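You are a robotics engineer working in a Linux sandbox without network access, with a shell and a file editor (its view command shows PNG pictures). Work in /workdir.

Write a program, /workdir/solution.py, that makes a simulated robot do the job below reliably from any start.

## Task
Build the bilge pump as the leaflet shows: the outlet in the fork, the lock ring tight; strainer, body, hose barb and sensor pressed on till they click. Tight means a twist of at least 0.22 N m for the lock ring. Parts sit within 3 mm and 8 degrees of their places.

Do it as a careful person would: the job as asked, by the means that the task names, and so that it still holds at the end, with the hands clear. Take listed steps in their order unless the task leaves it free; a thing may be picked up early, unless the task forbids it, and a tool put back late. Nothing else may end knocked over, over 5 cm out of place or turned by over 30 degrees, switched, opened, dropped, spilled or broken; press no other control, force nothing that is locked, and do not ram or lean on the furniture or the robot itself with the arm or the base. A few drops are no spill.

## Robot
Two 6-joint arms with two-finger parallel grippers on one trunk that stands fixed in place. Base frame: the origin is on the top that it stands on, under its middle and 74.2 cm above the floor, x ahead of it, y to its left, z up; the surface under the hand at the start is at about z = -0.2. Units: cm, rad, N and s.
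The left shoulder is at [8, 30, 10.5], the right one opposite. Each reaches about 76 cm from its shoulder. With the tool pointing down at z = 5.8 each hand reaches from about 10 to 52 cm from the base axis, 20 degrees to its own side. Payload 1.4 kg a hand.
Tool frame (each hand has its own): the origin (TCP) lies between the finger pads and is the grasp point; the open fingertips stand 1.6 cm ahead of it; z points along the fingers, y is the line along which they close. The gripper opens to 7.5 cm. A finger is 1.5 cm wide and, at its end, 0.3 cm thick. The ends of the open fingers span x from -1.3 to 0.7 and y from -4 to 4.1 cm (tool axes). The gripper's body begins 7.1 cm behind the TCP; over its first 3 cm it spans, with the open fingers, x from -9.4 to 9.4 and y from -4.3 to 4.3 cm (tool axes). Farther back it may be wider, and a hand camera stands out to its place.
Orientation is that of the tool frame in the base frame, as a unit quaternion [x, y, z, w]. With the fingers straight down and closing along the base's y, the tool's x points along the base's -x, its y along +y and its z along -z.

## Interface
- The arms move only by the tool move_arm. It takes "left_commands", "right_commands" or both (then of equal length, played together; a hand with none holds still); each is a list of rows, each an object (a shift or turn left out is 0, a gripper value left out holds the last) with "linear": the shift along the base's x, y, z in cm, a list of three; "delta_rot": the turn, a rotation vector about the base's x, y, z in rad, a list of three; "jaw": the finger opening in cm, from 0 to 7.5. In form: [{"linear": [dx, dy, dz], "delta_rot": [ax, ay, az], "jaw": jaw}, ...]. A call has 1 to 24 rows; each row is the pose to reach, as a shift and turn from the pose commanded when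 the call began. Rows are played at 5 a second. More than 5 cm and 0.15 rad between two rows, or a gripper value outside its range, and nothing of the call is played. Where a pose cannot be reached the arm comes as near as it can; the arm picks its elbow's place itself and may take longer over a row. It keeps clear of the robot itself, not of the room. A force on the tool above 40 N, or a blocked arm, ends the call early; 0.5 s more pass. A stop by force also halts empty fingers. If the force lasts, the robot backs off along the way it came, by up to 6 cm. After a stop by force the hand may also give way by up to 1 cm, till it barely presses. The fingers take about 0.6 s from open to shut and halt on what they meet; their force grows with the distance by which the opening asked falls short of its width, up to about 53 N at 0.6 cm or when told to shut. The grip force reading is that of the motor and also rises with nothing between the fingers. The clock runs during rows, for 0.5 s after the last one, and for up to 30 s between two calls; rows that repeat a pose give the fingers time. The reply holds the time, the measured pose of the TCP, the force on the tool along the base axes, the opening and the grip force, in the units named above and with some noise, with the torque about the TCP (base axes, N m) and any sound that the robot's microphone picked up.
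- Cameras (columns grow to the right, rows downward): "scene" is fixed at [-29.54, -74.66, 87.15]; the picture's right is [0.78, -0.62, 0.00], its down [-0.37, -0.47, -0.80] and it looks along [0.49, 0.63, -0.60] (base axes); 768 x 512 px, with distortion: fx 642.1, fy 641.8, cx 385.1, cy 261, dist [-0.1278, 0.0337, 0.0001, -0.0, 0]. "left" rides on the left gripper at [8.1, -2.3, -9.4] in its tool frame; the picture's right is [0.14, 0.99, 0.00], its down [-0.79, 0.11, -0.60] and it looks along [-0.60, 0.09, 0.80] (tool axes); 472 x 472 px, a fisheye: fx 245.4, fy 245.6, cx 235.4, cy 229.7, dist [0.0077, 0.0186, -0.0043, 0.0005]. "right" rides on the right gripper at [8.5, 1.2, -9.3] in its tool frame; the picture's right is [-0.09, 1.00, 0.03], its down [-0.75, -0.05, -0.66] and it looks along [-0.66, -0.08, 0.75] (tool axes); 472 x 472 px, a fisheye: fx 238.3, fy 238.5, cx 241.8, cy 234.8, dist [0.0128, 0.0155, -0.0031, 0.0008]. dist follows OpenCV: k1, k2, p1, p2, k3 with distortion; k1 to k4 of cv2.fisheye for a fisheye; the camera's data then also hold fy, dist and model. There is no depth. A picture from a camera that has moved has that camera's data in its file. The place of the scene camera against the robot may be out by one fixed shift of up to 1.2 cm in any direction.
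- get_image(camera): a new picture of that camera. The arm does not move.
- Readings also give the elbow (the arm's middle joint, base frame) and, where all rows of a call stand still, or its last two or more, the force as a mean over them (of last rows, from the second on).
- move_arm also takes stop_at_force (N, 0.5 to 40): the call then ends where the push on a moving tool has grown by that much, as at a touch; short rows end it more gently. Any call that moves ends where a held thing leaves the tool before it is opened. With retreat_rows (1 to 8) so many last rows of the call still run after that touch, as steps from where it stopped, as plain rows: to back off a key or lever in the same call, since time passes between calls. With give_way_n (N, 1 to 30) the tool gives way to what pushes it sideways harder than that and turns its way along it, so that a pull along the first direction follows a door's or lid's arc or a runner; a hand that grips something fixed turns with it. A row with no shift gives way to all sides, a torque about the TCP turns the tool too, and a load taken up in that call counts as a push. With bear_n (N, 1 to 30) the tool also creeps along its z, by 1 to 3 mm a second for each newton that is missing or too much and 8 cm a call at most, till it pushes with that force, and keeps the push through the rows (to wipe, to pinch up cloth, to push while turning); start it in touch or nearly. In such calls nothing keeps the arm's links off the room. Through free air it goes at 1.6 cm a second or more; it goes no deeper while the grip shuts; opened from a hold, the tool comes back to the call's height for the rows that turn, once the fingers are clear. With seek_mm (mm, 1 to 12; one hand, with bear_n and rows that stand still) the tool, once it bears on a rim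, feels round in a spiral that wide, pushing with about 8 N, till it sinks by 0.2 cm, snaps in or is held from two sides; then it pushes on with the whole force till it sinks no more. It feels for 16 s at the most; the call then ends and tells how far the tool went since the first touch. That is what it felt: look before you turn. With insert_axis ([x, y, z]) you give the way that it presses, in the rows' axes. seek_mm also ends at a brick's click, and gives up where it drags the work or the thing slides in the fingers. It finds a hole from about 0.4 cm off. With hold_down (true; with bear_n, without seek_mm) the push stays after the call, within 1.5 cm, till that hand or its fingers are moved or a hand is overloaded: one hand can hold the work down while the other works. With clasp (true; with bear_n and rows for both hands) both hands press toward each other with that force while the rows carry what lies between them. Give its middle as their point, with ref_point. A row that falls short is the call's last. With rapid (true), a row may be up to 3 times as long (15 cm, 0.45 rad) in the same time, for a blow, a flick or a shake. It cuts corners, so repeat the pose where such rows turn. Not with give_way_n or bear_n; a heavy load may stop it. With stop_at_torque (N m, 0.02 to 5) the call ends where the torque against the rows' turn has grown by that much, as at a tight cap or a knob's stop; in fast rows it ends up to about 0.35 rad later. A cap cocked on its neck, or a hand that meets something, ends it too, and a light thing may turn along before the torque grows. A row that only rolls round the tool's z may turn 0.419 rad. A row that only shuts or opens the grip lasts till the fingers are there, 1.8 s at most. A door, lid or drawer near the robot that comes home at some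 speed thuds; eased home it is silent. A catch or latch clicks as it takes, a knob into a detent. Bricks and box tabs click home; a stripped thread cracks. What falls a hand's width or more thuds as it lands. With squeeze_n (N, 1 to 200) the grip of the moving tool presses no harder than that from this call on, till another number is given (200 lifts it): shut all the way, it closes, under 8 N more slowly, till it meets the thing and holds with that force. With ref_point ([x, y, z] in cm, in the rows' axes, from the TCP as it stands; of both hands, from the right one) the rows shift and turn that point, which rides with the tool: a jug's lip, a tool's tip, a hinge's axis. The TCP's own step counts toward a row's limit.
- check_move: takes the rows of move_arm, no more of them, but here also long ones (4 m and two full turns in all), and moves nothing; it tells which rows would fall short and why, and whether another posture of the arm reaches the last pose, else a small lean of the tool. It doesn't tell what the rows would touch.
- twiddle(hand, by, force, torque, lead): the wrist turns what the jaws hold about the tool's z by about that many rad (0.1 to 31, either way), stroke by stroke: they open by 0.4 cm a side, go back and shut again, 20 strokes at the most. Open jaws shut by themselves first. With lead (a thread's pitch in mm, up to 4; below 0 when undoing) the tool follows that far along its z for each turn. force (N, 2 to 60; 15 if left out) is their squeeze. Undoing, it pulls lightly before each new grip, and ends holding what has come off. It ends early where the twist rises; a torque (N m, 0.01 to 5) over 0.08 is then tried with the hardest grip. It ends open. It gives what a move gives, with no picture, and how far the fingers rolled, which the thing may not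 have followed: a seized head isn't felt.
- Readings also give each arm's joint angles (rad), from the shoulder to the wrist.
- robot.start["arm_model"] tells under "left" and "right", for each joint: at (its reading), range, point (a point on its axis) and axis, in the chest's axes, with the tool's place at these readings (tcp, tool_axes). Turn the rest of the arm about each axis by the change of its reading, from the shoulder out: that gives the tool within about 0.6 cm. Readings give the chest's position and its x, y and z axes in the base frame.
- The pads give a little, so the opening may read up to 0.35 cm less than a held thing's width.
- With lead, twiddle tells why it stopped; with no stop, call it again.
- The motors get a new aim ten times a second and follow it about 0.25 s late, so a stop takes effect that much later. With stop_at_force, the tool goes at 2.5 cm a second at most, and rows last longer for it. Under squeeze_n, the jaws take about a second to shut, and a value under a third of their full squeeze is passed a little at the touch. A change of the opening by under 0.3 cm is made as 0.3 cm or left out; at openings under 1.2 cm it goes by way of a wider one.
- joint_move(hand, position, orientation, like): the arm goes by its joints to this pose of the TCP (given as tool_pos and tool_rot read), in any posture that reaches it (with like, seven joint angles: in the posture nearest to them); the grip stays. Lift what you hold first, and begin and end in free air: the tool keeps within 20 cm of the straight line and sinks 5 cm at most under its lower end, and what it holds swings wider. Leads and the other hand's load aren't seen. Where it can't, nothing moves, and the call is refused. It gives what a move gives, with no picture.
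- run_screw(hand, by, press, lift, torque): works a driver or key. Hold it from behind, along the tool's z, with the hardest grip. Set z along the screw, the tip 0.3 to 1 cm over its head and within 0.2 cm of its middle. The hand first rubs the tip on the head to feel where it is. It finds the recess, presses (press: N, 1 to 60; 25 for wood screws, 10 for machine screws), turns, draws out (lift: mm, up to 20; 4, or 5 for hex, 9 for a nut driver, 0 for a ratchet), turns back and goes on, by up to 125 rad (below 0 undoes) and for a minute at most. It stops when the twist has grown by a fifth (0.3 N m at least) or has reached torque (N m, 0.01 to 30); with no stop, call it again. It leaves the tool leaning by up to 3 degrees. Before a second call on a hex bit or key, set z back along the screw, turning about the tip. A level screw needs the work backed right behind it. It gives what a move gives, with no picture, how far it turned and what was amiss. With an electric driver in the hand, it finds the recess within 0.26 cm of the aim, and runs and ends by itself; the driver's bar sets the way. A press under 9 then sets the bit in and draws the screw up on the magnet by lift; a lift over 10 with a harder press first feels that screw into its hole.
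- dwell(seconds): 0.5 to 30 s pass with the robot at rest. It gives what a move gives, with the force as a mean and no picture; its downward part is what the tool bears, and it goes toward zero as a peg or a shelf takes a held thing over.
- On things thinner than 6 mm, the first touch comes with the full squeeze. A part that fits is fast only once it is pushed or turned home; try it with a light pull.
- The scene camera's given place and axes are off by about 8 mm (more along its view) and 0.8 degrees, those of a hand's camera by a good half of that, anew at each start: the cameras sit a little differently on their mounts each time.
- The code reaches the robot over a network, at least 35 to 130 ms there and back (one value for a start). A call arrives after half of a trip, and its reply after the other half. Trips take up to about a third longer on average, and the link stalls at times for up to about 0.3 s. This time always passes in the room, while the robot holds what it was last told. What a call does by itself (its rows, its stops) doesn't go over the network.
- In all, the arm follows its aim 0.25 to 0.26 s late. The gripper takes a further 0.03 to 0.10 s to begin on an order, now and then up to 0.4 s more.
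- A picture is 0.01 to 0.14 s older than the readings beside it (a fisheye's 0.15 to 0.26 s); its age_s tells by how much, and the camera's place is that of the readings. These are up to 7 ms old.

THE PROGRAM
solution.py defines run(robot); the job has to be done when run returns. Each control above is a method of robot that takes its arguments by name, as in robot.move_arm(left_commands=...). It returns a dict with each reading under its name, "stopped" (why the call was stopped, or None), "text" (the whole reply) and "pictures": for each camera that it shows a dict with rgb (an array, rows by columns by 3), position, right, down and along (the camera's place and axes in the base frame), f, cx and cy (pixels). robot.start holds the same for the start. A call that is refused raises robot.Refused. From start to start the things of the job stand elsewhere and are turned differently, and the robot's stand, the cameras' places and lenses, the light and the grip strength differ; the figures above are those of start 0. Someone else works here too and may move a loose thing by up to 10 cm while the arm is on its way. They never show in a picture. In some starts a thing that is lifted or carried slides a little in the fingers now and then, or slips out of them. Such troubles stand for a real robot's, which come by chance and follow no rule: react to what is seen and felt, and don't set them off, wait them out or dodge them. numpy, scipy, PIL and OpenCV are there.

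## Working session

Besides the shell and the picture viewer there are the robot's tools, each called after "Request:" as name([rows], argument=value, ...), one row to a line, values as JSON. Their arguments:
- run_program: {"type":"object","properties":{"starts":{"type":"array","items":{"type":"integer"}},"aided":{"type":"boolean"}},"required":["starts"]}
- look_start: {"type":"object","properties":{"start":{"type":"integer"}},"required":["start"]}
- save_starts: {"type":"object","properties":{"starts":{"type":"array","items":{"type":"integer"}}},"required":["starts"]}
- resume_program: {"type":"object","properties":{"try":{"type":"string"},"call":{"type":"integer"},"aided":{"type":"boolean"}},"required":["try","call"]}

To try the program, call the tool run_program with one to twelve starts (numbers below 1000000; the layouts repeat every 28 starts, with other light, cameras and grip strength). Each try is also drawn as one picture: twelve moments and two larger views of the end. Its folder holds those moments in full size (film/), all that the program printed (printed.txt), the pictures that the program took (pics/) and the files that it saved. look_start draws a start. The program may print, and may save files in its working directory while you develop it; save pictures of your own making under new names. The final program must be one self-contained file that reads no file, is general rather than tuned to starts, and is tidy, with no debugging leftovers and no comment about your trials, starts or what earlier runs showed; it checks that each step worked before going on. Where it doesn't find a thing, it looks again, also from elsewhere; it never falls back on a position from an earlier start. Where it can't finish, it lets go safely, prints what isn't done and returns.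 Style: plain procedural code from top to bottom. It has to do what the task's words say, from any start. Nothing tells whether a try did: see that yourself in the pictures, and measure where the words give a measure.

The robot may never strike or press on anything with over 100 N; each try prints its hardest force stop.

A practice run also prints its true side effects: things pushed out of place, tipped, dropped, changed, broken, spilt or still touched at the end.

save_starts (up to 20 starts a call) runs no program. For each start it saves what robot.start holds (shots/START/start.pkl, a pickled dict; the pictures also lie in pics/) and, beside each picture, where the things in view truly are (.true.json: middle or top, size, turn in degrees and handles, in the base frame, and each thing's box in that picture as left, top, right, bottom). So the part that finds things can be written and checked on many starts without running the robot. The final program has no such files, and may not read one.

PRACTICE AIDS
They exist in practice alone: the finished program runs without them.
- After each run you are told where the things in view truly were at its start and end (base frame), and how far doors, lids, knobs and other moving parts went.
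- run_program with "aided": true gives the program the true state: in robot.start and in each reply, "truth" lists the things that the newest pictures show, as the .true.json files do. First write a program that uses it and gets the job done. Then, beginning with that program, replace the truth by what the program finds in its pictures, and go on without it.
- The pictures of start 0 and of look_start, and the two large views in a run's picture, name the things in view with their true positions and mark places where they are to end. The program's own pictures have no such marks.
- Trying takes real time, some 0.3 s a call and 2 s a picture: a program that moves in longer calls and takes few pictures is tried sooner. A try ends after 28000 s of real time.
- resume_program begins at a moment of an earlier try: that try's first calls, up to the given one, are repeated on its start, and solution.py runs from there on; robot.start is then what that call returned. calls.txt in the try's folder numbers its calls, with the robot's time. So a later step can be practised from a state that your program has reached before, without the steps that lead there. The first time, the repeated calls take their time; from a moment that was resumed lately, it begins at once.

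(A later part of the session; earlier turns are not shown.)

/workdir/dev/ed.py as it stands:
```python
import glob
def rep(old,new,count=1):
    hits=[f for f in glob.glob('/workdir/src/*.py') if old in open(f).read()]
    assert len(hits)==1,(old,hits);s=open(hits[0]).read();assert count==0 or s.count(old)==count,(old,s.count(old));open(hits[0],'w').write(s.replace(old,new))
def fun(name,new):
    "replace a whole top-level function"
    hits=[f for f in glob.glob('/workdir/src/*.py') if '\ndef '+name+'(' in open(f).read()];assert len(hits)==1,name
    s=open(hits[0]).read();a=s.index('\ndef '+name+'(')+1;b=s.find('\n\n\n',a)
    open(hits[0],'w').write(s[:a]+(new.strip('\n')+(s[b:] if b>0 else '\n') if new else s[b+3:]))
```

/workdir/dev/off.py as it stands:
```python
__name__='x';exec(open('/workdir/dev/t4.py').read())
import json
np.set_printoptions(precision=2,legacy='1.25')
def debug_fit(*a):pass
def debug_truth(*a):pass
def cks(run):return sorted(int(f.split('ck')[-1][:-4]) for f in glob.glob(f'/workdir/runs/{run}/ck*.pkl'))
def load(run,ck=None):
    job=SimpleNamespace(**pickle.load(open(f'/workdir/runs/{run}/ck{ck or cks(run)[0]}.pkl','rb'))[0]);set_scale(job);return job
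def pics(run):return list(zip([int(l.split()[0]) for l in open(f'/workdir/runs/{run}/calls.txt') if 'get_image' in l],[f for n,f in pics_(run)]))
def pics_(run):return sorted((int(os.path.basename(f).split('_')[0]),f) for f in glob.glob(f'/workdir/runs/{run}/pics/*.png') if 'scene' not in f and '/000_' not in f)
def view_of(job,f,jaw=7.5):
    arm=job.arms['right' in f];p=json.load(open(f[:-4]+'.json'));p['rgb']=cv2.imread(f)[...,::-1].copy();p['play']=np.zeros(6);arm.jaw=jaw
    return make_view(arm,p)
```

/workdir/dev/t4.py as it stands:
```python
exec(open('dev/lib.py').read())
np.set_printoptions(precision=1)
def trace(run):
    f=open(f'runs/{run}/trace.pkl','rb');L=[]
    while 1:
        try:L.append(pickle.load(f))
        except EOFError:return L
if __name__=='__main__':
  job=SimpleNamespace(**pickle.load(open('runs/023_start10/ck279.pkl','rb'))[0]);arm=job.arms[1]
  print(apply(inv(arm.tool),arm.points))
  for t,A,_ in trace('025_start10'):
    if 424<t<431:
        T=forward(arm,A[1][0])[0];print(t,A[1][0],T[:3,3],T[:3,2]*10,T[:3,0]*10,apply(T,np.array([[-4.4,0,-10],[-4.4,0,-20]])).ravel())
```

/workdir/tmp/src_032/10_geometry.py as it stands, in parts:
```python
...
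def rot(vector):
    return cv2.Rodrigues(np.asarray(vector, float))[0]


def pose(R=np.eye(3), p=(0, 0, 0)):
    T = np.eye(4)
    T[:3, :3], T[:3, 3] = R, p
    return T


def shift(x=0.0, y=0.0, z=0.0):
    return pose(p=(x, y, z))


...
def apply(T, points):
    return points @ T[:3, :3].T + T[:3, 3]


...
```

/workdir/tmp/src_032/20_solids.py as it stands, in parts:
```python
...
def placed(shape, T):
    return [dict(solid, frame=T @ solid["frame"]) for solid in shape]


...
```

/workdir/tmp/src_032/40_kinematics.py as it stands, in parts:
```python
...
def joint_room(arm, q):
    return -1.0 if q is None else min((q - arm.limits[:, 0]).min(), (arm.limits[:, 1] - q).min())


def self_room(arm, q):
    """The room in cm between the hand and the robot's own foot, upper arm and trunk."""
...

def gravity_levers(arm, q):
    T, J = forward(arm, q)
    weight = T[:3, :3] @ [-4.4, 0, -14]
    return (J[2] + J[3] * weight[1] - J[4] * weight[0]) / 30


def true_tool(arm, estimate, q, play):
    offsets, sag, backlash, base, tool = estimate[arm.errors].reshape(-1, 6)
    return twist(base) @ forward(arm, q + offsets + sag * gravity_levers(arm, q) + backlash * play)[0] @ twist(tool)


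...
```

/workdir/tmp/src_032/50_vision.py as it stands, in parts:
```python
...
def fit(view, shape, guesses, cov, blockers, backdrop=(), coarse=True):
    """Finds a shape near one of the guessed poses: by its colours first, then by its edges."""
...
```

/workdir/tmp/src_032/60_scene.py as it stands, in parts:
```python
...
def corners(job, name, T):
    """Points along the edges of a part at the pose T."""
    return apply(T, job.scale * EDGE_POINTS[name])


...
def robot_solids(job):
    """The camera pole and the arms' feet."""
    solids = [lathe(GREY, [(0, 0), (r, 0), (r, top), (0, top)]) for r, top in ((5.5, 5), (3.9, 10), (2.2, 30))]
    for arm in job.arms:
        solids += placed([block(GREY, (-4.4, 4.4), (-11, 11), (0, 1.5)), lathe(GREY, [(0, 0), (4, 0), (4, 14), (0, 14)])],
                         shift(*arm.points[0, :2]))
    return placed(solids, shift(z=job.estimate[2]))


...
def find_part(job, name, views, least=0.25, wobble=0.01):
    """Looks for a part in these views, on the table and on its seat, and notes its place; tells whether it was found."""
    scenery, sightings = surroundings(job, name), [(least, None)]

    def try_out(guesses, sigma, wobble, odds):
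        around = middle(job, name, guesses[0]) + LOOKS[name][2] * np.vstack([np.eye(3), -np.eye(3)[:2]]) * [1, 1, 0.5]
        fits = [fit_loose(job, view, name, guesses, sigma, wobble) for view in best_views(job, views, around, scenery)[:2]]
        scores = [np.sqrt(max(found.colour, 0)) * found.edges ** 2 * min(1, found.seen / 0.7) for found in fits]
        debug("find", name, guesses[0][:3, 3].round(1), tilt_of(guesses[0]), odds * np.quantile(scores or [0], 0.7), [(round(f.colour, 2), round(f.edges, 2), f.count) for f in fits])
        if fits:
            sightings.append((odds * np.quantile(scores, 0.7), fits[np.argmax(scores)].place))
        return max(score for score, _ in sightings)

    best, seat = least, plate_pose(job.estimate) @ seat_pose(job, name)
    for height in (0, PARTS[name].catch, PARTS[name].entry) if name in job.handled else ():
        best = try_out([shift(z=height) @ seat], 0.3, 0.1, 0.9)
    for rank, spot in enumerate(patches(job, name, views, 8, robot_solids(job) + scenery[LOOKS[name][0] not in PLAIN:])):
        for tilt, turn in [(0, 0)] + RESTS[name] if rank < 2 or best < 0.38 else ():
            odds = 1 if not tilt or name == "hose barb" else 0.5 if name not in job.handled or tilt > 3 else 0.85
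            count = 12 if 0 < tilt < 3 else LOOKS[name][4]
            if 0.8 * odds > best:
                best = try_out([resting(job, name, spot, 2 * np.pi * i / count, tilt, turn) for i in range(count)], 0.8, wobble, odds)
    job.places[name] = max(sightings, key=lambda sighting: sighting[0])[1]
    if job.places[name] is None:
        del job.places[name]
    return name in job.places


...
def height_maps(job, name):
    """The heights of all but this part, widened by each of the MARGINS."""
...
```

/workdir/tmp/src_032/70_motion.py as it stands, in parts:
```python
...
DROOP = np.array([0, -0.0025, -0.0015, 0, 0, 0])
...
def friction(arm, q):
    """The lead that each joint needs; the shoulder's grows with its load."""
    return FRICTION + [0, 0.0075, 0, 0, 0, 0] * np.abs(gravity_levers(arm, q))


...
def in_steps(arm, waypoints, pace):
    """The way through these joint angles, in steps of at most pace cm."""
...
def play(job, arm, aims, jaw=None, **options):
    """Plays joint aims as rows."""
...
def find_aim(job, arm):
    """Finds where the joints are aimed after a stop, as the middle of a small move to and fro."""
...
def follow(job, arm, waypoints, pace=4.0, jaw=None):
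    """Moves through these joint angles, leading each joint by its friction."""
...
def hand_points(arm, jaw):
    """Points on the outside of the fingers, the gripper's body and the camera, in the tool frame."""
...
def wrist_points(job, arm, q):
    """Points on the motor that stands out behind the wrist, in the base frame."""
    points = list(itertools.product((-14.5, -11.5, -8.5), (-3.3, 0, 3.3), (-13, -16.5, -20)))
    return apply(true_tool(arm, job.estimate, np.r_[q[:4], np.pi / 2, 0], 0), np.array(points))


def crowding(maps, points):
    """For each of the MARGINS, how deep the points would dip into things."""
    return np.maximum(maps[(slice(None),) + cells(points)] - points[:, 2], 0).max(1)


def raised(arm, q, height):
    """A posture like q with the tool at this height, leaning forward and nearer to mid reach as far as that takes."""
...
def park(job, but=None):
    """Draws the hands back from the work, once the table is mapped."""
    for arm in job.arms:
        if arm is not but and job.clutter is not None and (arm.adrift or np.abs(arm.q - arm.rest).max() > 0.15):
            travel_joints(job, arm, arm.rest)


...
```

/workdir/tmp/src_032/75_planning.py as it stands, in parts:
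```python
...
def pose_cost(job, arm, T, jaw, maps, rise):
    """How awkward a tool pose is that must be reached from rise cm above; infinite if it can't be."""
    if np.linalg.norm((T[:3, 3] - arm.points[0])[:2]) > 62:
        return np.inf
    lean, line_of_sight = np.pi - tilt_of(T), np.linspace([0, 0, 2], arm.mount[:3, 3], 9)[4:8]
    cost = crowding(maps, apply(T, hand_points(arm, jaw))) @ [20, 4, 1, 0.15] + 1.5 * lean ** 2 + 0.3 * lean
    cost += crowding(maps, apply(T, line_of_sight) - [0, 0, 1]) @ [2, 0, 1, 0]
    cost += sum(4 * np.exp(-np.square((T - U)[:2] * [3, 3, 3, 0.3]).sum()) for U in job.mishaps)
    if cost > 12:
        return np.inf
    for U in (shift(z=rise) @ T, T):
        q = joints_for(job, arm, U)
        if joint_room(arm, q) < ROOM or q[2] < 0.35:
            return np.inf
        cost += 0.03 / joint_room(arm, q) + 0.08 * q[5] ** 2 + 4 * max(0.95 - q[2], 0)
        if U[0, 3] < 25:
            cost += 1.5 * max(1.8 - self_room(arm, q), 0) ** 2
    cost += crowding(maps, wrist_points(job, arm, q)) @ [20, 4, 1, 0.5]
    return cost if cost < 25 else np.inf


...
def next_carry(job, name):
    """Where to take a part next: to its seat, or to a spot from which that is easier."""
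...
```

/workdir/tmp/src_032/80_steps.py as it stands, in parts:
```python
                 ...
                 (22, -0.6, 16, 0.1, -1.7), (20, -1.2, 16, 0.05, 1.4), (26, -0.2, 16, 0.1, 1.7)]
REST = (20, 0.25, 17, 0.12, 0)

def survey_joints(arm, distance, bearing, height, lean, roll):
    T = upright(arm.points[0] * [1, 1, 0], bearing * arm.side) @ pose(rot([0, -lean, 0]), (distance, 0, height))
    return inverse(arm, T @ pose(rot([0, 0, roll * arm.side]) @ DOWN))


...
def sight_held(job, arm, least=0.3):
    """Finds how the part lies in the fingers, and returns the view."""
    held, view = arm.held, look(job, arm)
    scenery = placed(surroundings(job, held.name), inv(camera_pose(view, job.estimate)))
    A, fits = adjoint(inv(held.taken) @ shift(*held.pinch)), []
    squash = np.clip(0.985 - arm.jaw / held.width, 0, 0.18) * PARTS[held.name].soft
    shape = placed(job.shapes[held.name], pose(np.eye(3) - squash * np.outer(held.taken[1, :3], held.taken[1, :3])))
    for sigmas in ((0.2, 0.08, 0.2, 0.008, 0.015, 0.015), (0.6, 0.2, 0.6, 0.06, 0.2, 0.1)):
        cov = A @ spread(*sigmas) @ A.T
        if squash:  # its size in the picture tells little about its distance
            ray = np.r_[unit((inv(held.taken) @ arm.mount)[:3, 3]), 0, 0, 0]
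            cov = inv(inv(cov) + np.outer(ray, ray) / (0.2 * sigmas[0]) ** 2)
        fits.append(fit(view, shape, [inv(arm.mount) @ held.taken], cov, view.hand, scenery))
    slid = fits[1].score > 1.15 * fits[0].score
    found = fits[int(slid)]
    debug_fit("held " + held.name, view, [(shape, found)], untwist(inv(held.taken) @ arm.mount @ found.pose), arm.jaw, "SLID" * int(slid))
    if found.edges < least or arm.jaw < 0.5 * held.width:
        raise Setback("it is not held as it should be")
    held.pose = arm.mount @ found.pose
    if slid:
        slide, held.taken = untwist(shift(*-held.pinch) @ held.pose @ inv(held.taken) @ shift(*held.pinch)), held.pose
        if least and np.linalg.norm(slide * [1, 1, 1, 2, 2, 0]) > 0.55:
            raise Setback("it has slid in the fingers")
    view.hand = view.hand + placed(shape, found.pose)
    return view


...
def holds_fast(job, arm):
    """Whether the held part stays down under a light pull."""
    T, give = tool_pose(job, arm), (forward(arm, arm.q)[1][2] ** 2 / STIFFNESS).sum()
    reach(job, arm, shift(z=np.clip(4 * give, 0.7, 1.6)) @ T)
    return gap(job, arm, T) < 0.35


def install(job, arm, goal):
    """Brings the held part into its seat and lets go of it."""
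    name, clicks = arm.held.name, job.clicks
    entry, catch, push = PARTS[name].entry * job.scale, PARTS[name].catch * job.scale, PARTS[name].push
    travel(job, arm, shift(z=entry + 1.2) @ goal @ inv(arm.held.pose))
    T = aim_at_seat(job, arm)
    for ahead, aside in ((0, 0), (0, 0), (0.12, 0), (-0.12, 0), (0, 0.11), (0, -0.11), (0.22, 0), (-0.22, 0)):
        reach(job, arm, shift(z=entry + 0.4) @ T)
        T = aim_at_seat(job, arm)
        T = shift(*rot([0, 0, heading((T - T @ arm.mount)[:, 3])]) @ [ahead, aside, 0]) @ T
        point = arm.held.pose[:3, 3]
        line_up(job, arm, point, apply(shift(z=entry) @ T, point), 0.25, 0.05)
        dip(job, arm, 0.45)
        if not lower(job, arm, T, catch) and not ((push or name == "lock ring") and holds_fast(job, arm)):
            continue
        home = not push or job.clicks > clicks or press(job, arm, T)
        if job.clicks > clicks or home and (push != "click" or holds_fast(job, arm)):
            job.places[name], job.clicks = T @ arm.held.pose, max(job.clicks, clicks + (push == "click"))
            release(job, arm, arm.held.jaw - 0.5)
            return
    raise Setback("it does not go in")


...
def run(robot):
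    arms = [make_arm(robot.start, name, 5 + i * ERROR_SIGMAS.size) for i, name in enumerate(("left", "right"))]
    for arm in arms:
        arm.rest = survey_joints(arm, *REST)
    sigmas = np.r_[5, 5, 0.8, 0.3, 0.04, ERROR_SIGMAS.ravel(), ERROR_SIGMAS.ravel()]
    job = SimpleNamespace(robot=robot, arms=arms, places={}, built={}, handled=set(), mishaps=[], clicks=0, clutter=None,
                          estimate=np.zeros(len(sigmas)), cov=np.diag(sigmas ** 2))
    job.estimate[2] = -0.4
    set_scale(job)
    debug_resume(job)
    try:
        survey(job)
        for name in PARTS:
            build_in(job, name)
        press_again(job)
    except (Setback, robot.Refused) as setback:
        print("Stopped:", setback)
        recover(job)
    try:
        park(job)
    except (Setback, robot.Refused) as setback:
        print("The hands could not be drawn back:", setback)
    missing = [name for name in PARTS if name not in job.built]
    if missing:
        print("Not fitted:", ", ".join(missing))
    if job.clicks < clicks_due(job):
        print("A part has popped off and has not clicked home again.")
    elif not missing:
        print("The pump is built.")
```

```bash
cd /workdir && awk '$1>=120 && $1<=175' runs/032_start98/log.txt | grep -v "settle\|plate c" | uniq | cut -c1-130; echo; awk '$1>=195 && $1<=375' runs/032_start106/log.txt | grep -v "settle\|plate c\|find\|held" | uniq | cut -c1-150
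```

```text
121 gripped impeller 1.16 1.26 56.7 ('TRUE', [47.3, 1.2, 0.8], [-0.4, 2.1], -65.0, 0)
125 #10 held impeller c0.76 e0.69 n113 [-0.017  0.009 -0.017 -0.002 -0.005 -0.   ] 1.16 
125    offset [0.22  0.033 2.99 ] ('TRUE', [35.7, 13.4, 5.2], [3.9, 6.4], -66.0, 0)
126 #12 held impeller c0.71 e0.57 n124 [-0.42   0.152  0.421 -0.002  0.005  0.003] 1.16 
126    offset [-0.187 -0.5    2.432] ('TRUE', [35.6, 13.6, 4.2], [2.9, 5.4], -66.0, 1)
135    gap [-0.331  0.111  1.894] 2.4 ('TRUE', [35.9, 13.6, 3.7], [2.2, 5.1], -65.0, 6)
136    gap [-0.305  0.098  1.965] 4.2 ('TRUE', [35.8, 13.6, 3.7], [2.4, 4.9], -65.0, 1)
136    stir 1.3
138    gap [-0.341  0.127  1.89 ] 1.8 ('TRUE', [35.8, 13.6, 3.7], [2.4, 4.9], -65.0, 1)
138    stir 2
141    gap [-0.366  0.096  1.874] 1.2 ('TRUE', [35.8, 13.6, 3.7], [2.4, 4.9], -64.0, 1)
141    stir 2.6
143    gap [-0.378  0.125  1.856] 3.6 ('TRUE', [35.8, 13.6, 3.7], [2.4, 4.9], -66.0, 1)
143    stir 3.1
145    gap [-0.405  0.12   1.869] 2.7 ('TRUE', [35.7, 13.6, 3.7], [2.4, 4.9], -63.0, 1)
145    stir 3.5
148    gap [-0.371  0.161  1.883] 3.6 ('TRUE', [35.7, 13.6, 3.7], [2.4, 4.9], -68.0, 1)
148    gap [ 0.003 -0.026  0.121] -10.1 ('TRUE', [35.7, 13.6, 3.7], [2.4, 4.9], -68.0, 1)
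148    gap [-0.368  0.135  2.005] -10.1 ('TRUE', [35.7, 13.6, 3.7], [2.4, 4.9], -68.0, 1)
149    gap [-0.435  0.129  1.846] 7.9 ('TRUE', [35.7, 13.6, 3.7], [2.4, 4.9], -68.0, 1)
150    gap [-0.573  0.21   1.556] 12.0 ('TRUE', [35.7, 13.6, 3.4], [2.2, 4.7], -68.0, 1)
151    gap [-0.729  0.282  0.63 ] 10.9 ('TRUE', [35.7, 13.6, 2.5], [1.3, 3.8], -68.0, 1)
152    gap [-0.969  0.396  0.042] 19.6 ('TRUE', [35.7, 13.6, 2.2], [0.9, 3.4], -67.0, 1)
153    gap [-1.055  0.415 -0.253] 25.2 ('TRUE', [35.7, 13.6, 2.2], [0.9, 3.4], -67.0, 1)
155    gap [-0.493  0.214  0.43 ] 2.7 ('TRUE', [35.7, 13.6, 2.2], [0.9, 3.4], -67.0, 1)
156 SETBACK impeller the arm is blocked
157    gap [ 0.008 -0.026  0.112] -9.3 ('TRUE', [35.7, 13.6, 2.5], [1.2, 3.8], -65.0, 1)
157    gap [ 0.008 -0.026  0.926] -9.3 ('TRUE', [35.7, 13.6, 2.5], [1.2, 3.8], -65.0, 1)
158    gap [-0.079  0.007  0.706] 7.7 ('TRUE', [35.7, 13.6, 2.5], [1.2, 3.8], -65.0, 1)
159    gap [-0.17   0.032  0.546] 12.4 ('TRUE', [35.7, 13.6, 2.4], [1.1, 3.6], -65.0, 1)
160    gap [-0.259  0.08   0.282] 17.4 ('TRUE', [35.7, 13.6, 2.2], [0.9, 3.4], -65.0, 1)
161    gap [-0.516  0.225  0.052] 22.1 ('TRUE', [35.7, 13.6, 2.2], [0.9, 3.4], -65.0, 1)
162    gap [-0.6    0.273 -0.198] 24.4 ('TRUE', [35.7, 13.6, 2.2], [0.9, 3.4], -65.0, 1)
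164    gap [-0.002  0.005  0.52 ] 2.0 ('TRUE', [35.7, 13.6, 2.2], [0.9, 3.4], -65.0, 1)
172 CHECKPOINT 128 impeller cpu 19
172 ===== impeller left 0.374 [35.014 14.243  1.469] None
175 #14 part impeller c0.00 e0.15 n22 [ 0.146  0.048 -1.787] 0.018 0.0
175 #15 part impeller c0.92 e0.76 n80 [ 0.261 -0.138 -0.394] 1.376 0.022

195    >> [('heard', 'snap')]
195    gap [ 0.169  0.127 -0.196] 17.8 ('TRUE', [32.6, 4.4, 3.6], [0.6, 6.5], -87.0, 0)
196    gap [0.007 0.045 0.068] -0.5 ('TRUE', [32.6, 4.4, 3.6], [0.6, 6.5], -87.0, 0)
199 #21 seated body c0.89 e0.73 n300 [ 0.038 -0.018  0.05   0.005  0.008  0.001] ('TRUE', [32.6, 4.4, 3.6], [0.6, 6.5], -87.0, 0)
201 CHECKPOINT 156 seal ring cpu 25
201 ===== seal ring left 0.78 [15.697 -3.569 -0.311] None
206 #22 part seal ring c0.78 e0.87 n163 [-0.101  0.162 -0.302] -0.062 0.01
209 #23 part seal ring c0.74 e0.86 n168 [ 0.029  0.003 -0.004] -0.084 0.013
220 gripped seal ring 0.38 0.437 53.5 ('TRUE', [15.4, -3.5, -0.5], [-0.8, -0.2], -149.0, 0)
224    offset [0.264 0.027 2.046] ('TRUE', [32.4, 6.2, 8.4], [8.0, 8.8], -161.0, 1)
226    offset [-0.012 -0.225  0.844] ('TRUE', [32.2, 6.5, 7.2], [6.9, 7.6], -161.0, 2)
234    gap [-0.271  0.183  0.566] -0.1 ('TRUE', [32.3, 6.6, 6.9], [6.5, 7.4], -161.0, 2)
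244    centre 1.833 5.02 ('TRUE', [32.2, 6.8, 6.7], [6.0, 7.4], -160.0, 8)
260    centre -2.618 5.4 ('TRUE', [32.2, 6.8, 6.7], [6.0, 7.4], -161.0, 8)
263 #28 seated seal ring c0.86 e0.90 n186 [-0.366 -0.147  0.268  0.066 -0.104  0.   ] ('TRUE', [32.2, 6.8, 6.7], [6.0, 7.4], -161.0, 8)
273    centre 2.094 5.05 ('TRUE', [32.2, 6.8, 6.7], [6.0, 7.4], -161.0, 8)
276 #29 seated seal ring c0.83 e0.88 n198 [-0.379 -0.196  0.315  0.08  -0.124  0.   ] ('TRUE', [32.2, 6.8, 6.7], [5.9, 7.4], -161.0, 8)
289    centre -2.618 5.4 ('TRUE', [32.2, 6.8, 6.7], [6.0, 7.4], -161.0, 8)
292 #30 seated seal ring c0.87 e0.89 n179 [-0.364 -0.147  0.26   0.066 -0.103  0.   ] ('TRUE', [32.2, 6.8, 6.7], [5.9, 7.4], -161.0, 8)
302    centre 2.094 5.05 ('TRUE', [32.2, 6.8, 6.7], [5.9, 7.4], -161.0, 8)
305 #31 seated seal ring c0.83 e0.87 n200 [-0.369 -0.186  0.32   0.071 -0.125  0.   ] ('TRUE', [32.2, 6.8, 6.7], [5.9, 7.4], -161.0, 8)
321    centre -2.618 5.4 ('TRUE', [32.2, 6.8, 6.7], [6.0, 7.4], -162.0, 8)
324 #32 seated seal ring c0.83 e0.89 n189 [-0.365 -0.152  0.261  0.074 -0.105  0.   ] ('TRUE', [32.2, 6.8, 6.7], [5.9, 7.4], -162.0, 8)
324 #33 seated seal ring c0.83 e0.88 n189 [-0.368 -0.146  0.255  0.072 -0.103  0.   ] ('TRUE', [32.2, 6.8, 6.7], [5.9, 7.4], -162.0, 8)
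324 SETBACK seal ring it does not sit as it should
326 CHECKPOINT 248 seal ring cpu 32
326 ===== seal ring left 0.724 [32.493  6.544  6.406] None
333 #34 part seal ring c0.00 e0.00 n0 [-0.024  0.028 -7.096] -0.0 0.0
333 #35 part seal ring c0.88 e0.93 n149 [ 0.003 -0.111 -0.113] 6.626 0.168
336 #36 part seal ring c0.00 e0.00 n0 [-0.027  0.04  -6.997] -0.0 0.0
336 #37 part seal ring c0.82 e0.91 n164 [-0.025 -0.019  0.036] 6.699 0.157
342 gripped seal ring 0.34 0.437 52.8 ('TRUE', [31.9, 6.3, 7.0], [6.4, 7.7], -153.0, 6)
343    gap [-0.098 -0.13   0.814] 0.2 ('TRUE', [31.9, 6.3, 7.8], [7.2, 8.5], -153.0, 5)
346    offset [ 0.367 -0.014  2.49 ] ('TRUE', [32.4, 6.1, 8.9], [8.3, 9.5], -124.0, 4)
348    offset [-0.149  0.117  0.925] ('TRUE', [32.4, 6.6, 7.3], [6.9, 7.7], -123.0, 2)
353    gap [-0.097  0.025  0.564] 1.3 ('TRUE', [32.3, 6.5, 7.0], [6.6, 7.4], -123.0, 2)
365    centre 1.833 5.05 ('TRUE', [32.5, 6.5, 6.6], [6.1, 7.2], -127.0, 5)
```

```bash
cd /workdir && cat > tmp/e.py <<'E'
exec(open('dev/ed.py').read())
fun('forward','''
def chain(arm, q):
    """The tool's pose, and the axes of the joints with a point on each, at these joint angles."""
    T, axes, points = np.eye(4), [], []
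    for axis, point, angle in zip(arm.axes, arm.points, q - arm.at):
        axes.append(T[:3, :3] @ axis)
        points.append(apply(T, point))
        R = rot(axis * angle)
        T = T @ pose(R, point - R @ point)
    return T @ arm.tool, axes, points


def forward(arm, q):
    """The tool's pose and Jacobian at these joint angles."""
    T, axes, points = chain(arm, q)
    return T, np.vstack([np.cross(axes, T[:3, 3] - points).T, np.transpose(axes)])
''')
rep('''def gravity_levers(''','''def skeleton(arm, q):
    """Points along the middle of the arm and the hand."""
    T, _, points = chain(arm, q)
    points = np.vstack([points, apply(T, np.array([arm.given_mount[:3, 3] - [2, 0, 0], (-6, 0, -8), (-1, 0, -2)]))])
    return np.linspace(points[:-1], points[1:], 8).reshape(-1, 3)


def arm_room(job, arm, q):
    """The room in cm between this arm and the other one at its rest."""
    other = job.arms[arm.side > 0]
    return np.linalg.norm(skeleton(arm, q)[:, None] - skeleton(other, other.rest), axis=2).min() - 9


def gravity_levers(''')
E
python3 tmp/e.py; cat > tmp/a.py <<'E'
exec(open('dev/off.py').read())
for run in sorted(glob.glob('runs/03[012]*')+glob.glob('runs/028*')):
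    run=os.path.basename(run);job=load(run)
    for l in open(f'runs/{run}/log.txt'):
        if 'unreachable' in l and 'other arm' in l:
            q=np.array(l.split('[')[2].split(']')[0].split(),float);arm=job.arms['right hand' in l]
            print(run,arm.name,l.split('short: ')[1][:22],re.findall('short by (\S+)',l),round(arm_room(job,arm,q),1),round(arm_room(job,arm,raised(arm,q,14)),1))
    R=[(round(arm_room(job,job.arms[a],x[1][a][0]),1),round(x[0]),a) for x in trace(run) for a in(0,1) if np.abs(x[1][1-a][0]-job.arms[1-a].rest).max()<.1 and abs(x[1][a][0][0])>.9]
    if min(R)[0]<7:print(run,sorted(R)[:4])
E
OMP_NUM_THREADS=1 python3 tmp/a.py 2>&1 | grep -v Warn; python3 -c "
import cv2;cv2.imwrite('tmp/m.png',cv2.imread('start0/pics/000_scene.png'))"
```

```text
  print(run,arm.name,l.split('short: ')[1][:22],re.findall('short by (\S+)',l),round(arm_room(job,arm,q),1),round(arm_room(job,arm,raised(arm,q,14)),1))
028_start14 [(6.2, 226, 0), (6.3, 217, 0), (6.3, 222, 0), (6.3, 224, 0)]
028_start16 [(4.0, 309, 0), (4.0, 310, 0), (4.1, 315, 0), (4.1, 317, 0)]
028_start18 [(5.8, 63, 0), (6.2, 72, 0), (6.3, 65, 0), (6.3, 70, 0)]
028_start22 [(0.6, 520, 0), (1.6, 522, 0), (1.8, 523, 0), (1.9, 532, 0)]
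030_start5 right row 9, 10, 11, 12, 13, ['10.6'] 9.4 8.6
030_start5 right row 9 (row 9: the arm  ['3.3'] 6.5 4.8
030_start5 right row 8, 9, 10, 11, 12,  ['2.6'] 10.1 10.6
030_start5 right row 9, 10, 11, 12, 13, ['8.9'] 6.2 4.7
030_start5 right row 8, 9, 10, 11, 12,  ['6.4'] 10.7 11.3
030_start5 [(1.9, 557, 1), (1.9, 558, 1), (2.0, 572, 1), (2.0, 573, 1)]
030_start7 [(4.9, 625, 0), (4.9, 628, 0), (5.0, 623, 0), (5.0, 626, 0)]
031_start56 [(4.8, 573, 0), (4.8, 575, 0), (4.8, 584, 0), (5.0, 576, 0)]
031_start67 right row 15, 16, 17 (row 15 ['2.4'] 1.1 -2.8
031_start68 right row 14, 15, 16, 17 (ro ['0.6'] 0.3 -4.0
031_start68 right row 13, 14, 15, 16, 17 ['1.4'] -0.3 -3.7
031_start68 [(1.0, 517, 0), (1.0, 518, 0), (1.0, 519, 0), (1.1, 516, 0)]
031_start83 [(1.0, 258, 0), (1.0, 259, 0), (1.1, 257, 0), (1.5, 245, 0)]
032_start100 [(3.9, 247, 0), (4.0, 243, 0), (4.0, 244, 0), (4.0, 245, 0)]
032_start102 [(5.9, 77, 0), (6.2, 84, 0), (6.2, 86, 0), (6.3, 78, 0)]
032_start105 left row 12, 13, 14 (row 12 ['3.1'] 1.8 2.9
032_start105 [(1.2, 447, 0), (1.2, 448, 0), (1.2, 449, 0), (1.2, 450, 0)]
032_start106 [(5.1, 739, 1), (5.2, 730, 1), (5.2, 733, 1), (5.3, 731, 1)]
032_start97 [(6.5, 581, 0), (6.5, 582, 0), (6.5, 584, 0), (7.0, 209, 0)]
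032_start98 [(6.6, 292, 0), (6.6, 293, 0), (6.6, 294, 0), (6.6, 296, 0)]
```

View /workdir/tmp/m.png

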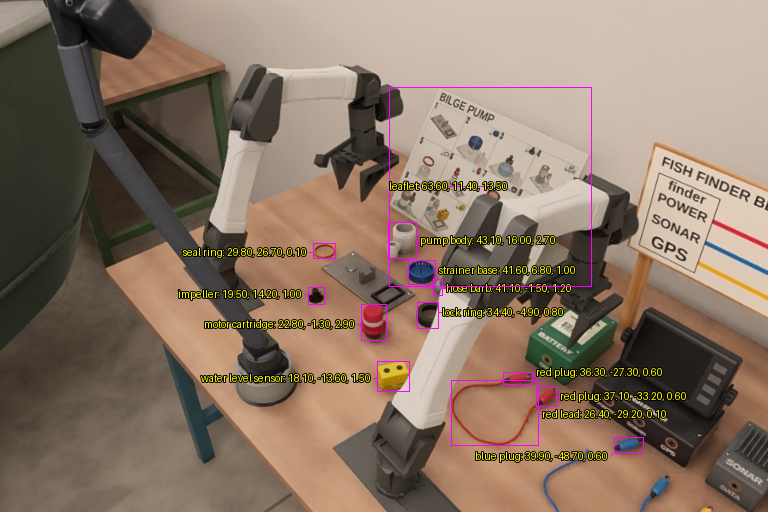

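```bash
cd /workdir && cat > tmp/a.py <<'E'
exec(open('dev/off.py').read())
c=json.load(open('start0/pics/000_scene.json'))
K=np.array([[c['f'],0,c['cx']],[0,c['fy'],c['cy']],[0,0,1]])
for p in[(265,385),(260,345),(175,230),(95,125),(68,25),(120,25),(168,238),(190,222)]:
    u=cv2.undistortPoints(np.array([[p]],float),K,np.array(c['dist']))[0,0];d=u[0]*np.array(c['right'])+u[1]*np.array(c['down'])+c['along'];o=np.array(c['position']);print(p,o-d*o[1]/d[1])
run='032_start105';job=[j for j in(load(run,c) for c in cks(run)) if j.reply['time_s']<484][-1];arm=job.arms[1]
a=np.array([2.01,-0.3,2.29,1.18,1.53,-0.6]);b=np.array([0.92,0.54,1.24,1.41,1.53,0.54])
for h in(11,17):
  for q in in_steps(arm,[a,raised(arm,a,h),raised(arm,b,h),b],6):
    S=skeleton(arm,q);W=wrist_points(job,arm,q);H=apply(true_tool(arm,job.estimate,q,0),hand_points(arm,1));print(q[:3],*[P[np.linalg.norm(P[:,:2],axis=1).argmin()].round() for P in (S,W,H)],arm_room(job,arm,q).round(1))
print([ (round(x[0]),x[1][0][0]) for x in trace(run) if 445<x[0]<490][::3])
E
OMP_NUM_THREADS=1 python3 tmp/a.py
```

```text
(265, 385) [ 1.86  0.   -0.  ]
(260, 345) [2.22 0.   9.88]
(175, 230) [-7.47  0.   37.83]
(95, 125) [-14.11   0.    55.7 ]
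(68, 25) [-14.19   0.    67.61]
(120, 25) [-8.61  0.   66.38]
(168, 238) [-8.69  0.   37.01]
(190, 222) [-5.14  0.   38.18]
[ 2.01 -0.32  2.15] [-4. -9. 27.] [-4. -2. 24.] [-5. -6. 21.] 30.8
[ 1.95 -0.27  2.09] [-3. -8. 28.] [-3. -0. 24.] [-3. -4. 21.] 28.9
[ 1.88 -0.21  2.04] [-2. -6. 28.] [-1. -1. 25.] [-2. -2. 22.] 26.9
[ 1.82 -0.16  1.98] [-0. -4. 29.] [ 1.  0. 32.] [ 0. -0. 22.] 25.0
[ 1.75 -0.11  1.93] [ 1. -3. 29.] [-1.  1. 25.] [-1. -1. 22.] 23.2
[ 1.69 -0.06  1.87] [ 3. -1. 29.] [ 1. -0. 33.] [ 0. -0. 34.] 21.5
[ 1.63 -0.01  1.82] [ 4. -0. 29.] [ 0.  1. 26.] [-1.  0. 26.] 20.0
[1.56 0.04 1.76] [ 6. -1. 21.] [ 2.  3. 33.] [ 0. -0. 23.] 18.8
[1.5  0.09 1.71] [ 8. -1. 21.] [ 4.  4. 33.] [ 2.  1. 18.] 17.8
[1.43 0.14 1.65] [ 9. -3. 22.] [ 6.  6. 33.] [ 4.  0. 18.] 17.2
[1.37 0.19 1.59] [ 9. -5. 22.] [ 9.  7. 33.] [ 5. -1. 23.] 17.0
[1.3  0.24 1.54] [ 9. -5. 22.] [11.  8. 32.] [ 7.  0. 18.] 17.4
[1.24 0.29 1.48] [10. -5. 22.] [14.  9. 32.] [ 7. -3. 25.] 17.1
[1.18 0.34 1.43] [12. -4. 22.] [17.  9. 32.] [ 7. -5. 25.] 16.9
[1.11 0.39 1.37] [13. -3. 22.] [20.  9. 32.] [ 8. -3. 20.] 17.2
[1.05 0.44 1.32] [15. -1. 21.] [23.  9. 31.] [10. -1. 20.] 18.1
[0.98 0.49 1.26] [18. -1. 21.] [26.  9. 31.] [12.  0. 19.] 19.5
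[0.92 0.54 1.21] [20.  0. 20.] [30.  9. 30.] [15.  2. 19.] 21.1
[0.92 0.54 1.24] [20.  0. 20.] [30.  9. 30.] [15.  2. 18.] 21.1
[ 2.01 -0.29  2.08] [-4. -8. 29.] [-5. -1. 26.] [-3. -6. 17.] 29.8
[ 2.   -0.29  1.88] [-4. -8. 34.] [-4. -3. 31.] [-3. -5. 23.] 29.3
[ 1.94 -0.25  1.84] [-3. -7. 35.] [-2. -2. 31.] [-1. -4. 23.] 27.7
[ 1.88 -0.22  1.81] [-2. -6. 35.] [-1. -1. 32.] [-2. -0. 24.] 26.1
[ 1.81 -0.18  1.77] [-0. -4. 35.] [ 1. -0. 39.] [ 0.  0. 29.] 24.6
[ 1.75 -0.14  1.73] [ 1. -3. 35.] [-1.  0. 39.] [-1. -0. 29.] 23.2
[ 1.68 -0.11  1.7 ] [ 3. -2. 35.] [ 2. -0. 32.] [ 0. -1. 32.] 22.0
[ 1.62 -0.07  1.66] [ 4. -2. 27.] [ 0.  0. 35.] [-1. -0. 32.] 20.9
[ 1.55 -0.04  1.63] [ 6. -1. 27.] [ 2.  1. 39.] [ 0. -0. 24.] 20.1
[ 1.49 -0.    1.59] [ 8. -2. 27.] [ 4.  2. 39.] [ 2.  1. 28.] 19.6
[1.42 0.04 1.55] [ 9. -3. 27.] [ 6.  3. 39.] [ 4. -0. 23.] 19.4
[1.36 0.07 1.52] [10. -5. 27.] [ 8.  4. 39.] [ 5. -2. 23.] 19.5
[1.3  0.11 1.48] [10. -6. 27.] [11.  4. 39.] [ 7. -2. 28.] 19.7
[1.23 0.14 1.44] [10. -7. 27.] [13.  5. 38.] [ 7. -5. 25.] 20.1
[1.17 0.18 1.41] [11. -6. 27.] [16.  5. 38.] [ 6. -7. 25.] 20.7
[1.1  0.22 1.37] [12. -5. 26.] [19.  5. 38.] [ 7. -5. 24.] 21.6
[1.04 0.25 1.34] [14. -4. 26.] [21.  5. 38.] [ 9. -4. 24.] 22.5
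[0.97 0.29 1.3 ] [16. -3. 26.] [24.  5. 38.] [11. -3. 28.] 23.6
[0.91 0.32 1.26] [18. -3. 26.] [27.  4. 38.] [13. -2. 28.] 24.8
[0.91 0.43 1.25] [19. -1. 23.] [28.  7. 34.] [14.  0. 25.] 22.6
[0.92 0.54 1.24] [20.  0. 20.] [30.  9. 30.] [15.  2. 18.] 21.1
[(447, array([ 1.59,  0.73,  0.9 ,  1.36,  1.42, -0.63])), (450, array([ 1.59,  0.73,  0.9 ,  1.36,  1.42, -0.63])), (453, array([ 1.6 ,  0.65,  0.85,  1.43,  1.42, -0.63])), (460, array([-0.24, -0.19,  1.81,  1.4 ,  1.57, -0.  ])), (469, array([-0.24, -0.19,  1.81,  1.4 ,  1.57, -0.  ])), (472, array([-0.24, -0.19,  1.81,  1.4 ,  1.57, -0.  ])), (475, array([-0.24, -0.19,  1.81,  1.4 ,  1.57, -0.  ])), (478, array([-0.24, -0.19,  1.81,  1.4 ,  1.57, -0.  ])), (483, array([-0.24, -0.19,  1.81,  1.4 ,  1.57, -0.  ])), (490, array([-0.24, -0.19,  1.81,  1.4 ,  1.57, -0.  ]))]
```

```bash
cd /workdir && cat > tmp/e.py <<'E'
exec(open('dev/ed.py').read())
rep('''((5.5, 5), (3.9, 10), (2.2, 30))]
''','''((5.5, 5), (3.9, 10), (2.6, 50))]
    solids[2:] = placed(solids[2:], pose(rot([0, -0.32, 0]), (1, 0, 10)))
''')
rep('''            cost += 1.5 * max(1.8 - self_room(arm, q), 0) ** 2
''','''            cost += 1.5 * max(1.8 - self_room(arm, q), 0) ** 2
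        if U[1, 3] * arm.side < -8:
            cost += max(5 - arm_room(job, arm, q), 0) ** 2
''')
fun('travel_joints','''
def route_cost(job, arm, waypoints, points, maps):
    """How close the wrist and these points of the tool come to things on the way through these joint angles."""
    path = in_steps(arm, [arm.q] + waypoints, 2)
    swept = [np.vstack([apply(true_tool(arm, job.estimate, q, 0), points), wrist_points(job, arm, q)]) for q in path]
    dips = np.array([crowding(maps, X - [0, 0, 1.5]) for X in swept])
    return dips.max(0).sum() + 0.1 * dips.sum() + 3 * max(4 - min(arm_room(job, arm, q) for q in path), 0) + 0.01 * len(path)


def travel_joints(job, arm, goal, jaw=None):
    """Moves to these joint angles by the clearest way: low or high, and swinging before, while or after it reaches out."""
    if arm.adrift:
        play(job, arm, [raised(arm, arm.q, 16)])
        find_aim(job, arm)
    points, maps = hand_points(arm, max(arm.jaw, jaw or 0)), height_maps(job, None)
    if arm.held:
        points = np.vstack([points, corners(job, arm.held.name, arm.held.pose)])
    far = np.linalg.norm((forward(arm, goal)[0] - forward(arm, arm.q)[0])[:2, 3]) > 4
    routes = []
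    for height in points[:, 2].max() + np.array([8, 11, 14.5] if far else [0, 8, 11, 14.5]):
        a, b = raised(arm, arm.q, height), raised(arm, goal, height)
        for corner in ([], [np.r_[b[0], a[1:]]], [np.r_[a[0], b[1:]]]) if far else ([],):
            routes.append((route_cost(job, arm, [a, *corner, b, goal], points, maps) + len(corner), [a, *corner, b, goal]))
            if routes[-1][0] < 1.5:
                break
    follow(job, arm, min(routes, key=lambda route: route[0])[1], jaw=jaw)
    arm.adrift = (np.abs(arm.aim - arm.q - DROOP) > friction(arm, arm.q) + 0.015).any()
''')
rep('np.clip(4 * give, 0.7, 1.6)','np.clip(4 * give, 0.7, 1.15)')
E
python3 tmp/e.py; cat > tmp/a.py <<'E'
exec(open('dev/off.py').read())
C=[]
for run,t,a in(('028_start22',520,0),('030_start5',557,1),('031_start68',517,0),('031_start83',258,0),('032_start105',447,0),('032_start100',247,0)):
    job=load(run);q=min(trace(run),key=lambda x:abs(x[0]-t))[1][a][0];C.append((job,a,q))
C.append((job,1,np.array([1.343,0.885,1.093,0.476,1.436,-0.159])))
for job,a,q in C:
    o=[]
    for R in((20,.25,17,.12,0),(20,.5,17,.12,0),(20,.8,17,.12,0),(25,.8,17,.12,0),(25,1.2,17,.12,0)):
        for arm in job.arms:arm.rest=survey_joints(arm,*R)
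        o.append([arm_room(job,job.arms[a],x).round(1) for x in(q,raised(job.arms[a],q,12))])
    print(forward(job.arms[a],q)[0][:3,3],o)
E
OMP_NUM_THREADS=1 python3 tmp/a.py
```

```text
[ 22.93 -27.6    6.93] [[0.6, -1.6], [3.9, 1.3], [6.9, 4.8], [6.7, 6.7], [7.5, 7.6]]
[16.83 18.87 13.2 ] [[1.9, 1.9], [1.5, 1.5], [1.0, 1.0], [2.7, 2.7], [3.2, 3.2]]
[ 14.86 -20.68   4.28] [[1.0, 1.3], [1.3, 1.3], [1.7, 1.2], [2.0, 1.9], [2.6, 2.5]]
[ 15.89 -20.81  15.38] [[1.0, 1.0], [3.8, 3.8], [3.7, 3.7], [3.8, 3.8], [4.4, 4.4]]
[  5.09 -14.52  10.38] [[1.2, 1.2], [0.8, 0.8], [0.4, 0.3], [3.2, 3.1], [3.5, 3.4]]
[ 11.1  -14.04   4.32] [[3.9, 4.3], [3.9, 3.9], [3.8, 3.4], [4.7, 4.7], [5.3, 5.2]]
[17.84 27.97  1.76] [[1.3, -3.0], [1.7, -0.4], [2.2, 2.5], [2.2, 2.2], [3.0, 3.0]]
```

```bash
cd /workdir && cat > tmp/e.py <<'E'
exec(open('dev/ed.py').read())
rep('REST = (20, 0.25, 17, 0.12, 0)','REST = (25, 0.8, 17, 0.17, 0)')
rep('''    slid = fits[1].score > 1.15 * fits[0].score
    found = fits[int(slid)]
''','''        if len(fits) == 1:
            fits.append(fit(view, shape, [inv(arm.mount) @ held.pose], cov, view.hand, scenery, coarse=False))
    found = max(fits[:2], key=lambda trial: trial.score)
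    slid = fits[2].score > 1.15 * found.score
    found = fits[2] if slid else found
''')
rep('''    job.places[name] = max(sightings, key=lambda sighting: sighting[0])[1]
    if job.places[name] is None:
        del job.places[name]
    return name in job.places
''','''    place = max(sightings, key=lambda sighting: sighting[0])[1]
    job.places.pop(name, None)
    if place is not None:
        job.places[name] = shift(z=max(job.estimate[2] - corners(job, name, place)[:, 2].min(), 0)) @ place
    return name in job.places
''')
rep('''        if job.clicks > clicks or home and (push != "click" or holds_fast(job, arm)):
''','''        if job.clicks > clicks or home and push != "click" or (home or push == "tight") and holds_fast(job, arm):
''')
E
python3 tmp/e.py; cat > tmp/a.py <<'E'
exec(open('dev/off.py').read())
run='032_start105';job=[j for j in(load(run,c) for c in cks(run)) if j.reply['time_s']<484][-1];arm=job.arms[1];job.mishaps=[]
for x in job.arms:x.rest=survey_joints(x,*REST);print(joint_room(x,x.rest))
t=time.process_time();c=next_carry(job,'insert');print(c.cost,c.grasp.arm.name,c.rest,time.process_time()-t)
a=np.array([2.01,-0.3,2.29,1.18,1.53,-0.6]);b=np.array([0.92,0.54,1.24,1.41,1.53,0.54])
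_rc=route_cost
def route_cost(*x):
    c=_rc(*x);print(len(x[2]),round(c,2),end='; ');return c
def follow(job,arm,w,jaw):print('\n',np.array(w))
for p,q in((a,b),(arm.rest,a),(arm.rest,b)):
    t=time.process_time();arm.q=arm.aim=p;arm.adrift=False;arm.jaw=2;travel_joints(job,arm,q);print(time.process_time()-t)
E
OMP_NUM_THREADS=1 python3 tmp/a.py
```

```text
0.1932213822935145
0.19305467191185177
0.8142462796956482 right None 0.735736403
3 173.54; 4 89.71; 4 473.73; 3 154.72; 4 84.05; 4 446.19; 3 144.5; 4 104.53; 4 399.31; 
 [[ 2.01 -0.32  2.09  1.39  1.53 -0.6 ]
 [ 0.92 -0.32  2.09  1.39  1.53 -0.6 ]
 [ 0.92  0.48  1.23  1.44  1.53  0.54]
 [ 0.92  0.54  1.24  1.41  1.53  0.54]]
0.2818410680000001
3 108.57; 4 239.27; 4 93.34; 3 103.02; 4 226.82; 4 94.03; 3 116.57; 4 236.88; 4 111.31; 
 [[-0.8  -0.06  1.69  1.34  1.57  0.  ]
 [-0.8  -0.31  2.21  1.27  1.53 -0.6 ]
 [ 2.01 -0.31  2.21  1.27  1.53 -0.6 ]
 [ 2.01 -0.3   2.29  1.18  1.53 -0.6 ]]
0.34397338199999994
3 1.4; 3 1.32; 3 1.32; 
 [[-0.8  -0.06  1.69  1.34  1.57  0.  ]
 [ 0.92  0.48  1.23  1.44  1.53  0.54]
 [ 0.92  0.54  1.24  1.41  1.53  0.54]]
0.13093226099999988
```

```bash
cd /workdir && cat > tmp/a.py <<'E'
exec(open('dev/off.py').read())
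job=load('032_start105');arm=job.arms[1];R=[]
for r,z,l in itertools.product(range(14,28),(12,14,16,18),np.arange(0,.8,.1)):
    q=survey_joints(arm,r,0,z,l,0)
    if joint_room(arm,q)>.1:
        s=min(self_room(arm,q+np.eye(6)[5]*k) for k in np.arange(-2,2.1,.5))
        if s>2:R.append((round(wrist_points(job,arm,q)[:,0].max()-6,1),r,z,round(l,1),round(s,1),q))
for x in sorted(R,key=lambda x:x[0])[:8]:print(x)
print(arm.limits.T)
E
OMP_NUM_THREADS=1 python3 tmp/a.py
```

```text
(16.3, 14, 18, 0.7, 3.0, array([ 0.  , -0.95,  2.2 ,  1.19,  1.57,  0.  ]))
(17.3, 15, 18, 0.7, 3.3, array([ 0.  , -0.92,  2.2 ,  1.16,  1.57,  0.  ]))
(18.3, 14, 16, 0.6, 2.1, array([ 0.  , -0.89,  2.24,  1.19,  1.57,  0.  ]))
(18.3, 14, 18, 0.6, 4.0, array([ 0.  , -0.85,  2.15,  1.25,  1.57,  0.  ]))
(18.4, 16, 18, 0.7, 3.7, array([ 0.  , -0.88,  2.2 ,  1.12,  1.57,  0.  ]))
(19.3, 15, 16, 0.6, 2.4, array([ 0.  , -0.85,  2.24,  1.16,  1.57,  0.  ]))
(19.3, 15, 18, 0.6, 4.3, array([ 0.  , -0.82,  2.14,  1.22,  1.57,  0.  ]))
(19.4, 17, 16, 0.7, 2.5, array([ 0.  , -0.88,  2.29,  1.03,  1.57,  0.  ]))
[[-2.58 -1.54  0.03 -1.54  0.03 -2.06]
 [ 3.02  2.06  3.05  1.54  3.11  2.06]]
```

```bash
cd /workdir && cat > tmp/e.py <<'E'
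exec(open('dev/ed.py').read())
rep('''        for corner in ([], [np.r_[b[0], a[1:]]], [np.r_[a[0], b[1:]]]) if far else ([],):
            routes.append((route_cost(job, arm, [a, *corner, b, goal], points, maps) + len(corner), [a, *corner, b, goal]))
            if routes[-1][0] < 1.5:
                break
    follow(job, arm, min(routes, key=lambda route: route[0])[1], jaw=jaw)
''','''        routes += [[a, b, goal], [a] + [np.r_[q[0], arm.tucked[1:5], q[5]] for q in (a, b)] + [b, goal]]
    follow(job, arm, min(routes, key=lambda route: route_cost(job, arm, route, points, maps)), jaw=jaw)
''')
rep('low or high, and swinging before, while or after it reaches out."""','low or high, straight or with the arm tucked in."""')
rep('''    dips = np.array([crowding(maps, X - [0, 0, 1.5]) for X in swept])
    return dips.max(0).sum() + 0.1 * dips.sum() + 3 * max(4 - min(arm_room(job, arm, q) for q in path), 0) + 0.01 * len(path)
''','''    dips = np.array([crowding(maps, X - [0, 0, 1.5]) for X in swept])
    room = min(arm_room(job, arm, q) for q in path)
    return dips.max(0).sum() + 0.1 * dips.sum() + 3 * max(4 - room, 0) + 0.01 * len(path) + len(waypoints)
''')
rep('REST = (25, 0.8, 17, 0.17, 0)','REST, TUCKED = (25, 0.8, 17, 0.17, 0), (20, 0, 17, 0.45, 0)')
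rep('        arm.rest = survey_joints(arm, *REST)','        arm.rest, arm.tucked = survey_joints(arm, *REST), survey_joints(arm, *TUCKED)')
E
python3 tmp/e.py; cat >> dev/off.py <<'E'
_load=load
def load(*a):
    job=_load(*a)
    for x in job.arms:x.rest,x.tucked=survey_joints(x,*REST),survey_joints(x,*TUCKED)
    return job
E
cat > tmp/a.py <<'E'
exec(open('dev/off.py').read())
run='032_start105';job=[j for j in(load(run,c) for c in cks(run)) if j.reply['time_s']<484][-1];arm=job.arms[1];job.mishaps=[]
a=np.array([2.01,-0.3,2.29,1.18,1.53,-0.6]);b=np.array([0.92,0.54,1.24,1.41,1.53,0.54])
_rc=route_cost
def route_cost(*x):
    c=_rc(*x);print(len(x[2]),round(c,2),end='; ');return c
def follow(job,arm,w,jaw):print('\n',np.array(w))
for p,q in((a,b),(arm.rest,a),(arm.rest,b),(b,b+.02)):
    t=time.process_time();arm.q=arm.aim=p;arm.adrift=False;arm.jaw=2;travel_joints(job,arm,q);print(time.process_time()-t)
E
OMP_NUM_THREADS=1 python3 tmp/a.py
```

```text
3 176.54; 5 100.99; 3 157.72; 5 95.38; 3 147.5; 5 113.56; 
 [[ 2.01 -0.32  2.09  1.39  1.53 -0.6 ]
 [ 2.01 -0.5   2.04  1.16  1.57 -0.6 ]
 [ 0.92 -0.5   2.04  1.16  1.57  0.54]
 [ 0.92  0.48  1.23  1.44  1.53  0.54]
 [ 0.92  0.54  1.24  1.41  1.53  0.54]]
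0.21105469099999996
3 111.57; 5 109.17; 3 106.02; 5 105.85; 3 119.57; 5 120.15; 
 [[-0.8  -0.06  1.69  1.34  1.57  0.  ]
 [-0.8  -0.5   2.04  1.16  1.57  0.  ]
 [ 2.01 -0.5   2.04  1.16  1.57 -0.6 ]
 [ 2.01 -0.32  2.09  1.39  1.53 -0.6 ]
 [ 2.01 -0.3   2.29  1.18  1.53 -0.6 ]]
0.25860569899999997
3 4.4; 5 6.4; 3 4.32; 5 6.31; 3 4.32; 5 6.32; 
 [[-0.8  -0.06  1.69  1.34  1.57  0.  ]
 [ 0.92  0.48  1.23  1.44  1.53  0.54]
 [ 0.92  0.54  1.24  1.41  1.53  0.54]]
0.22425498700000002
3 4.18; 5 6.4; 3 4.15; 5 6.37; 3 4.02; 5 6.21; 3 4.06; 5 6.23; 
 [[0.92 0.48 1.23 1.44 1.53 0.54]
 [0.94 0.44 1.3  1.44 1.54 0.55]
 [0.94 0.56 1.26 1.43 1.55 0.56]]
0.15660879000000016
```

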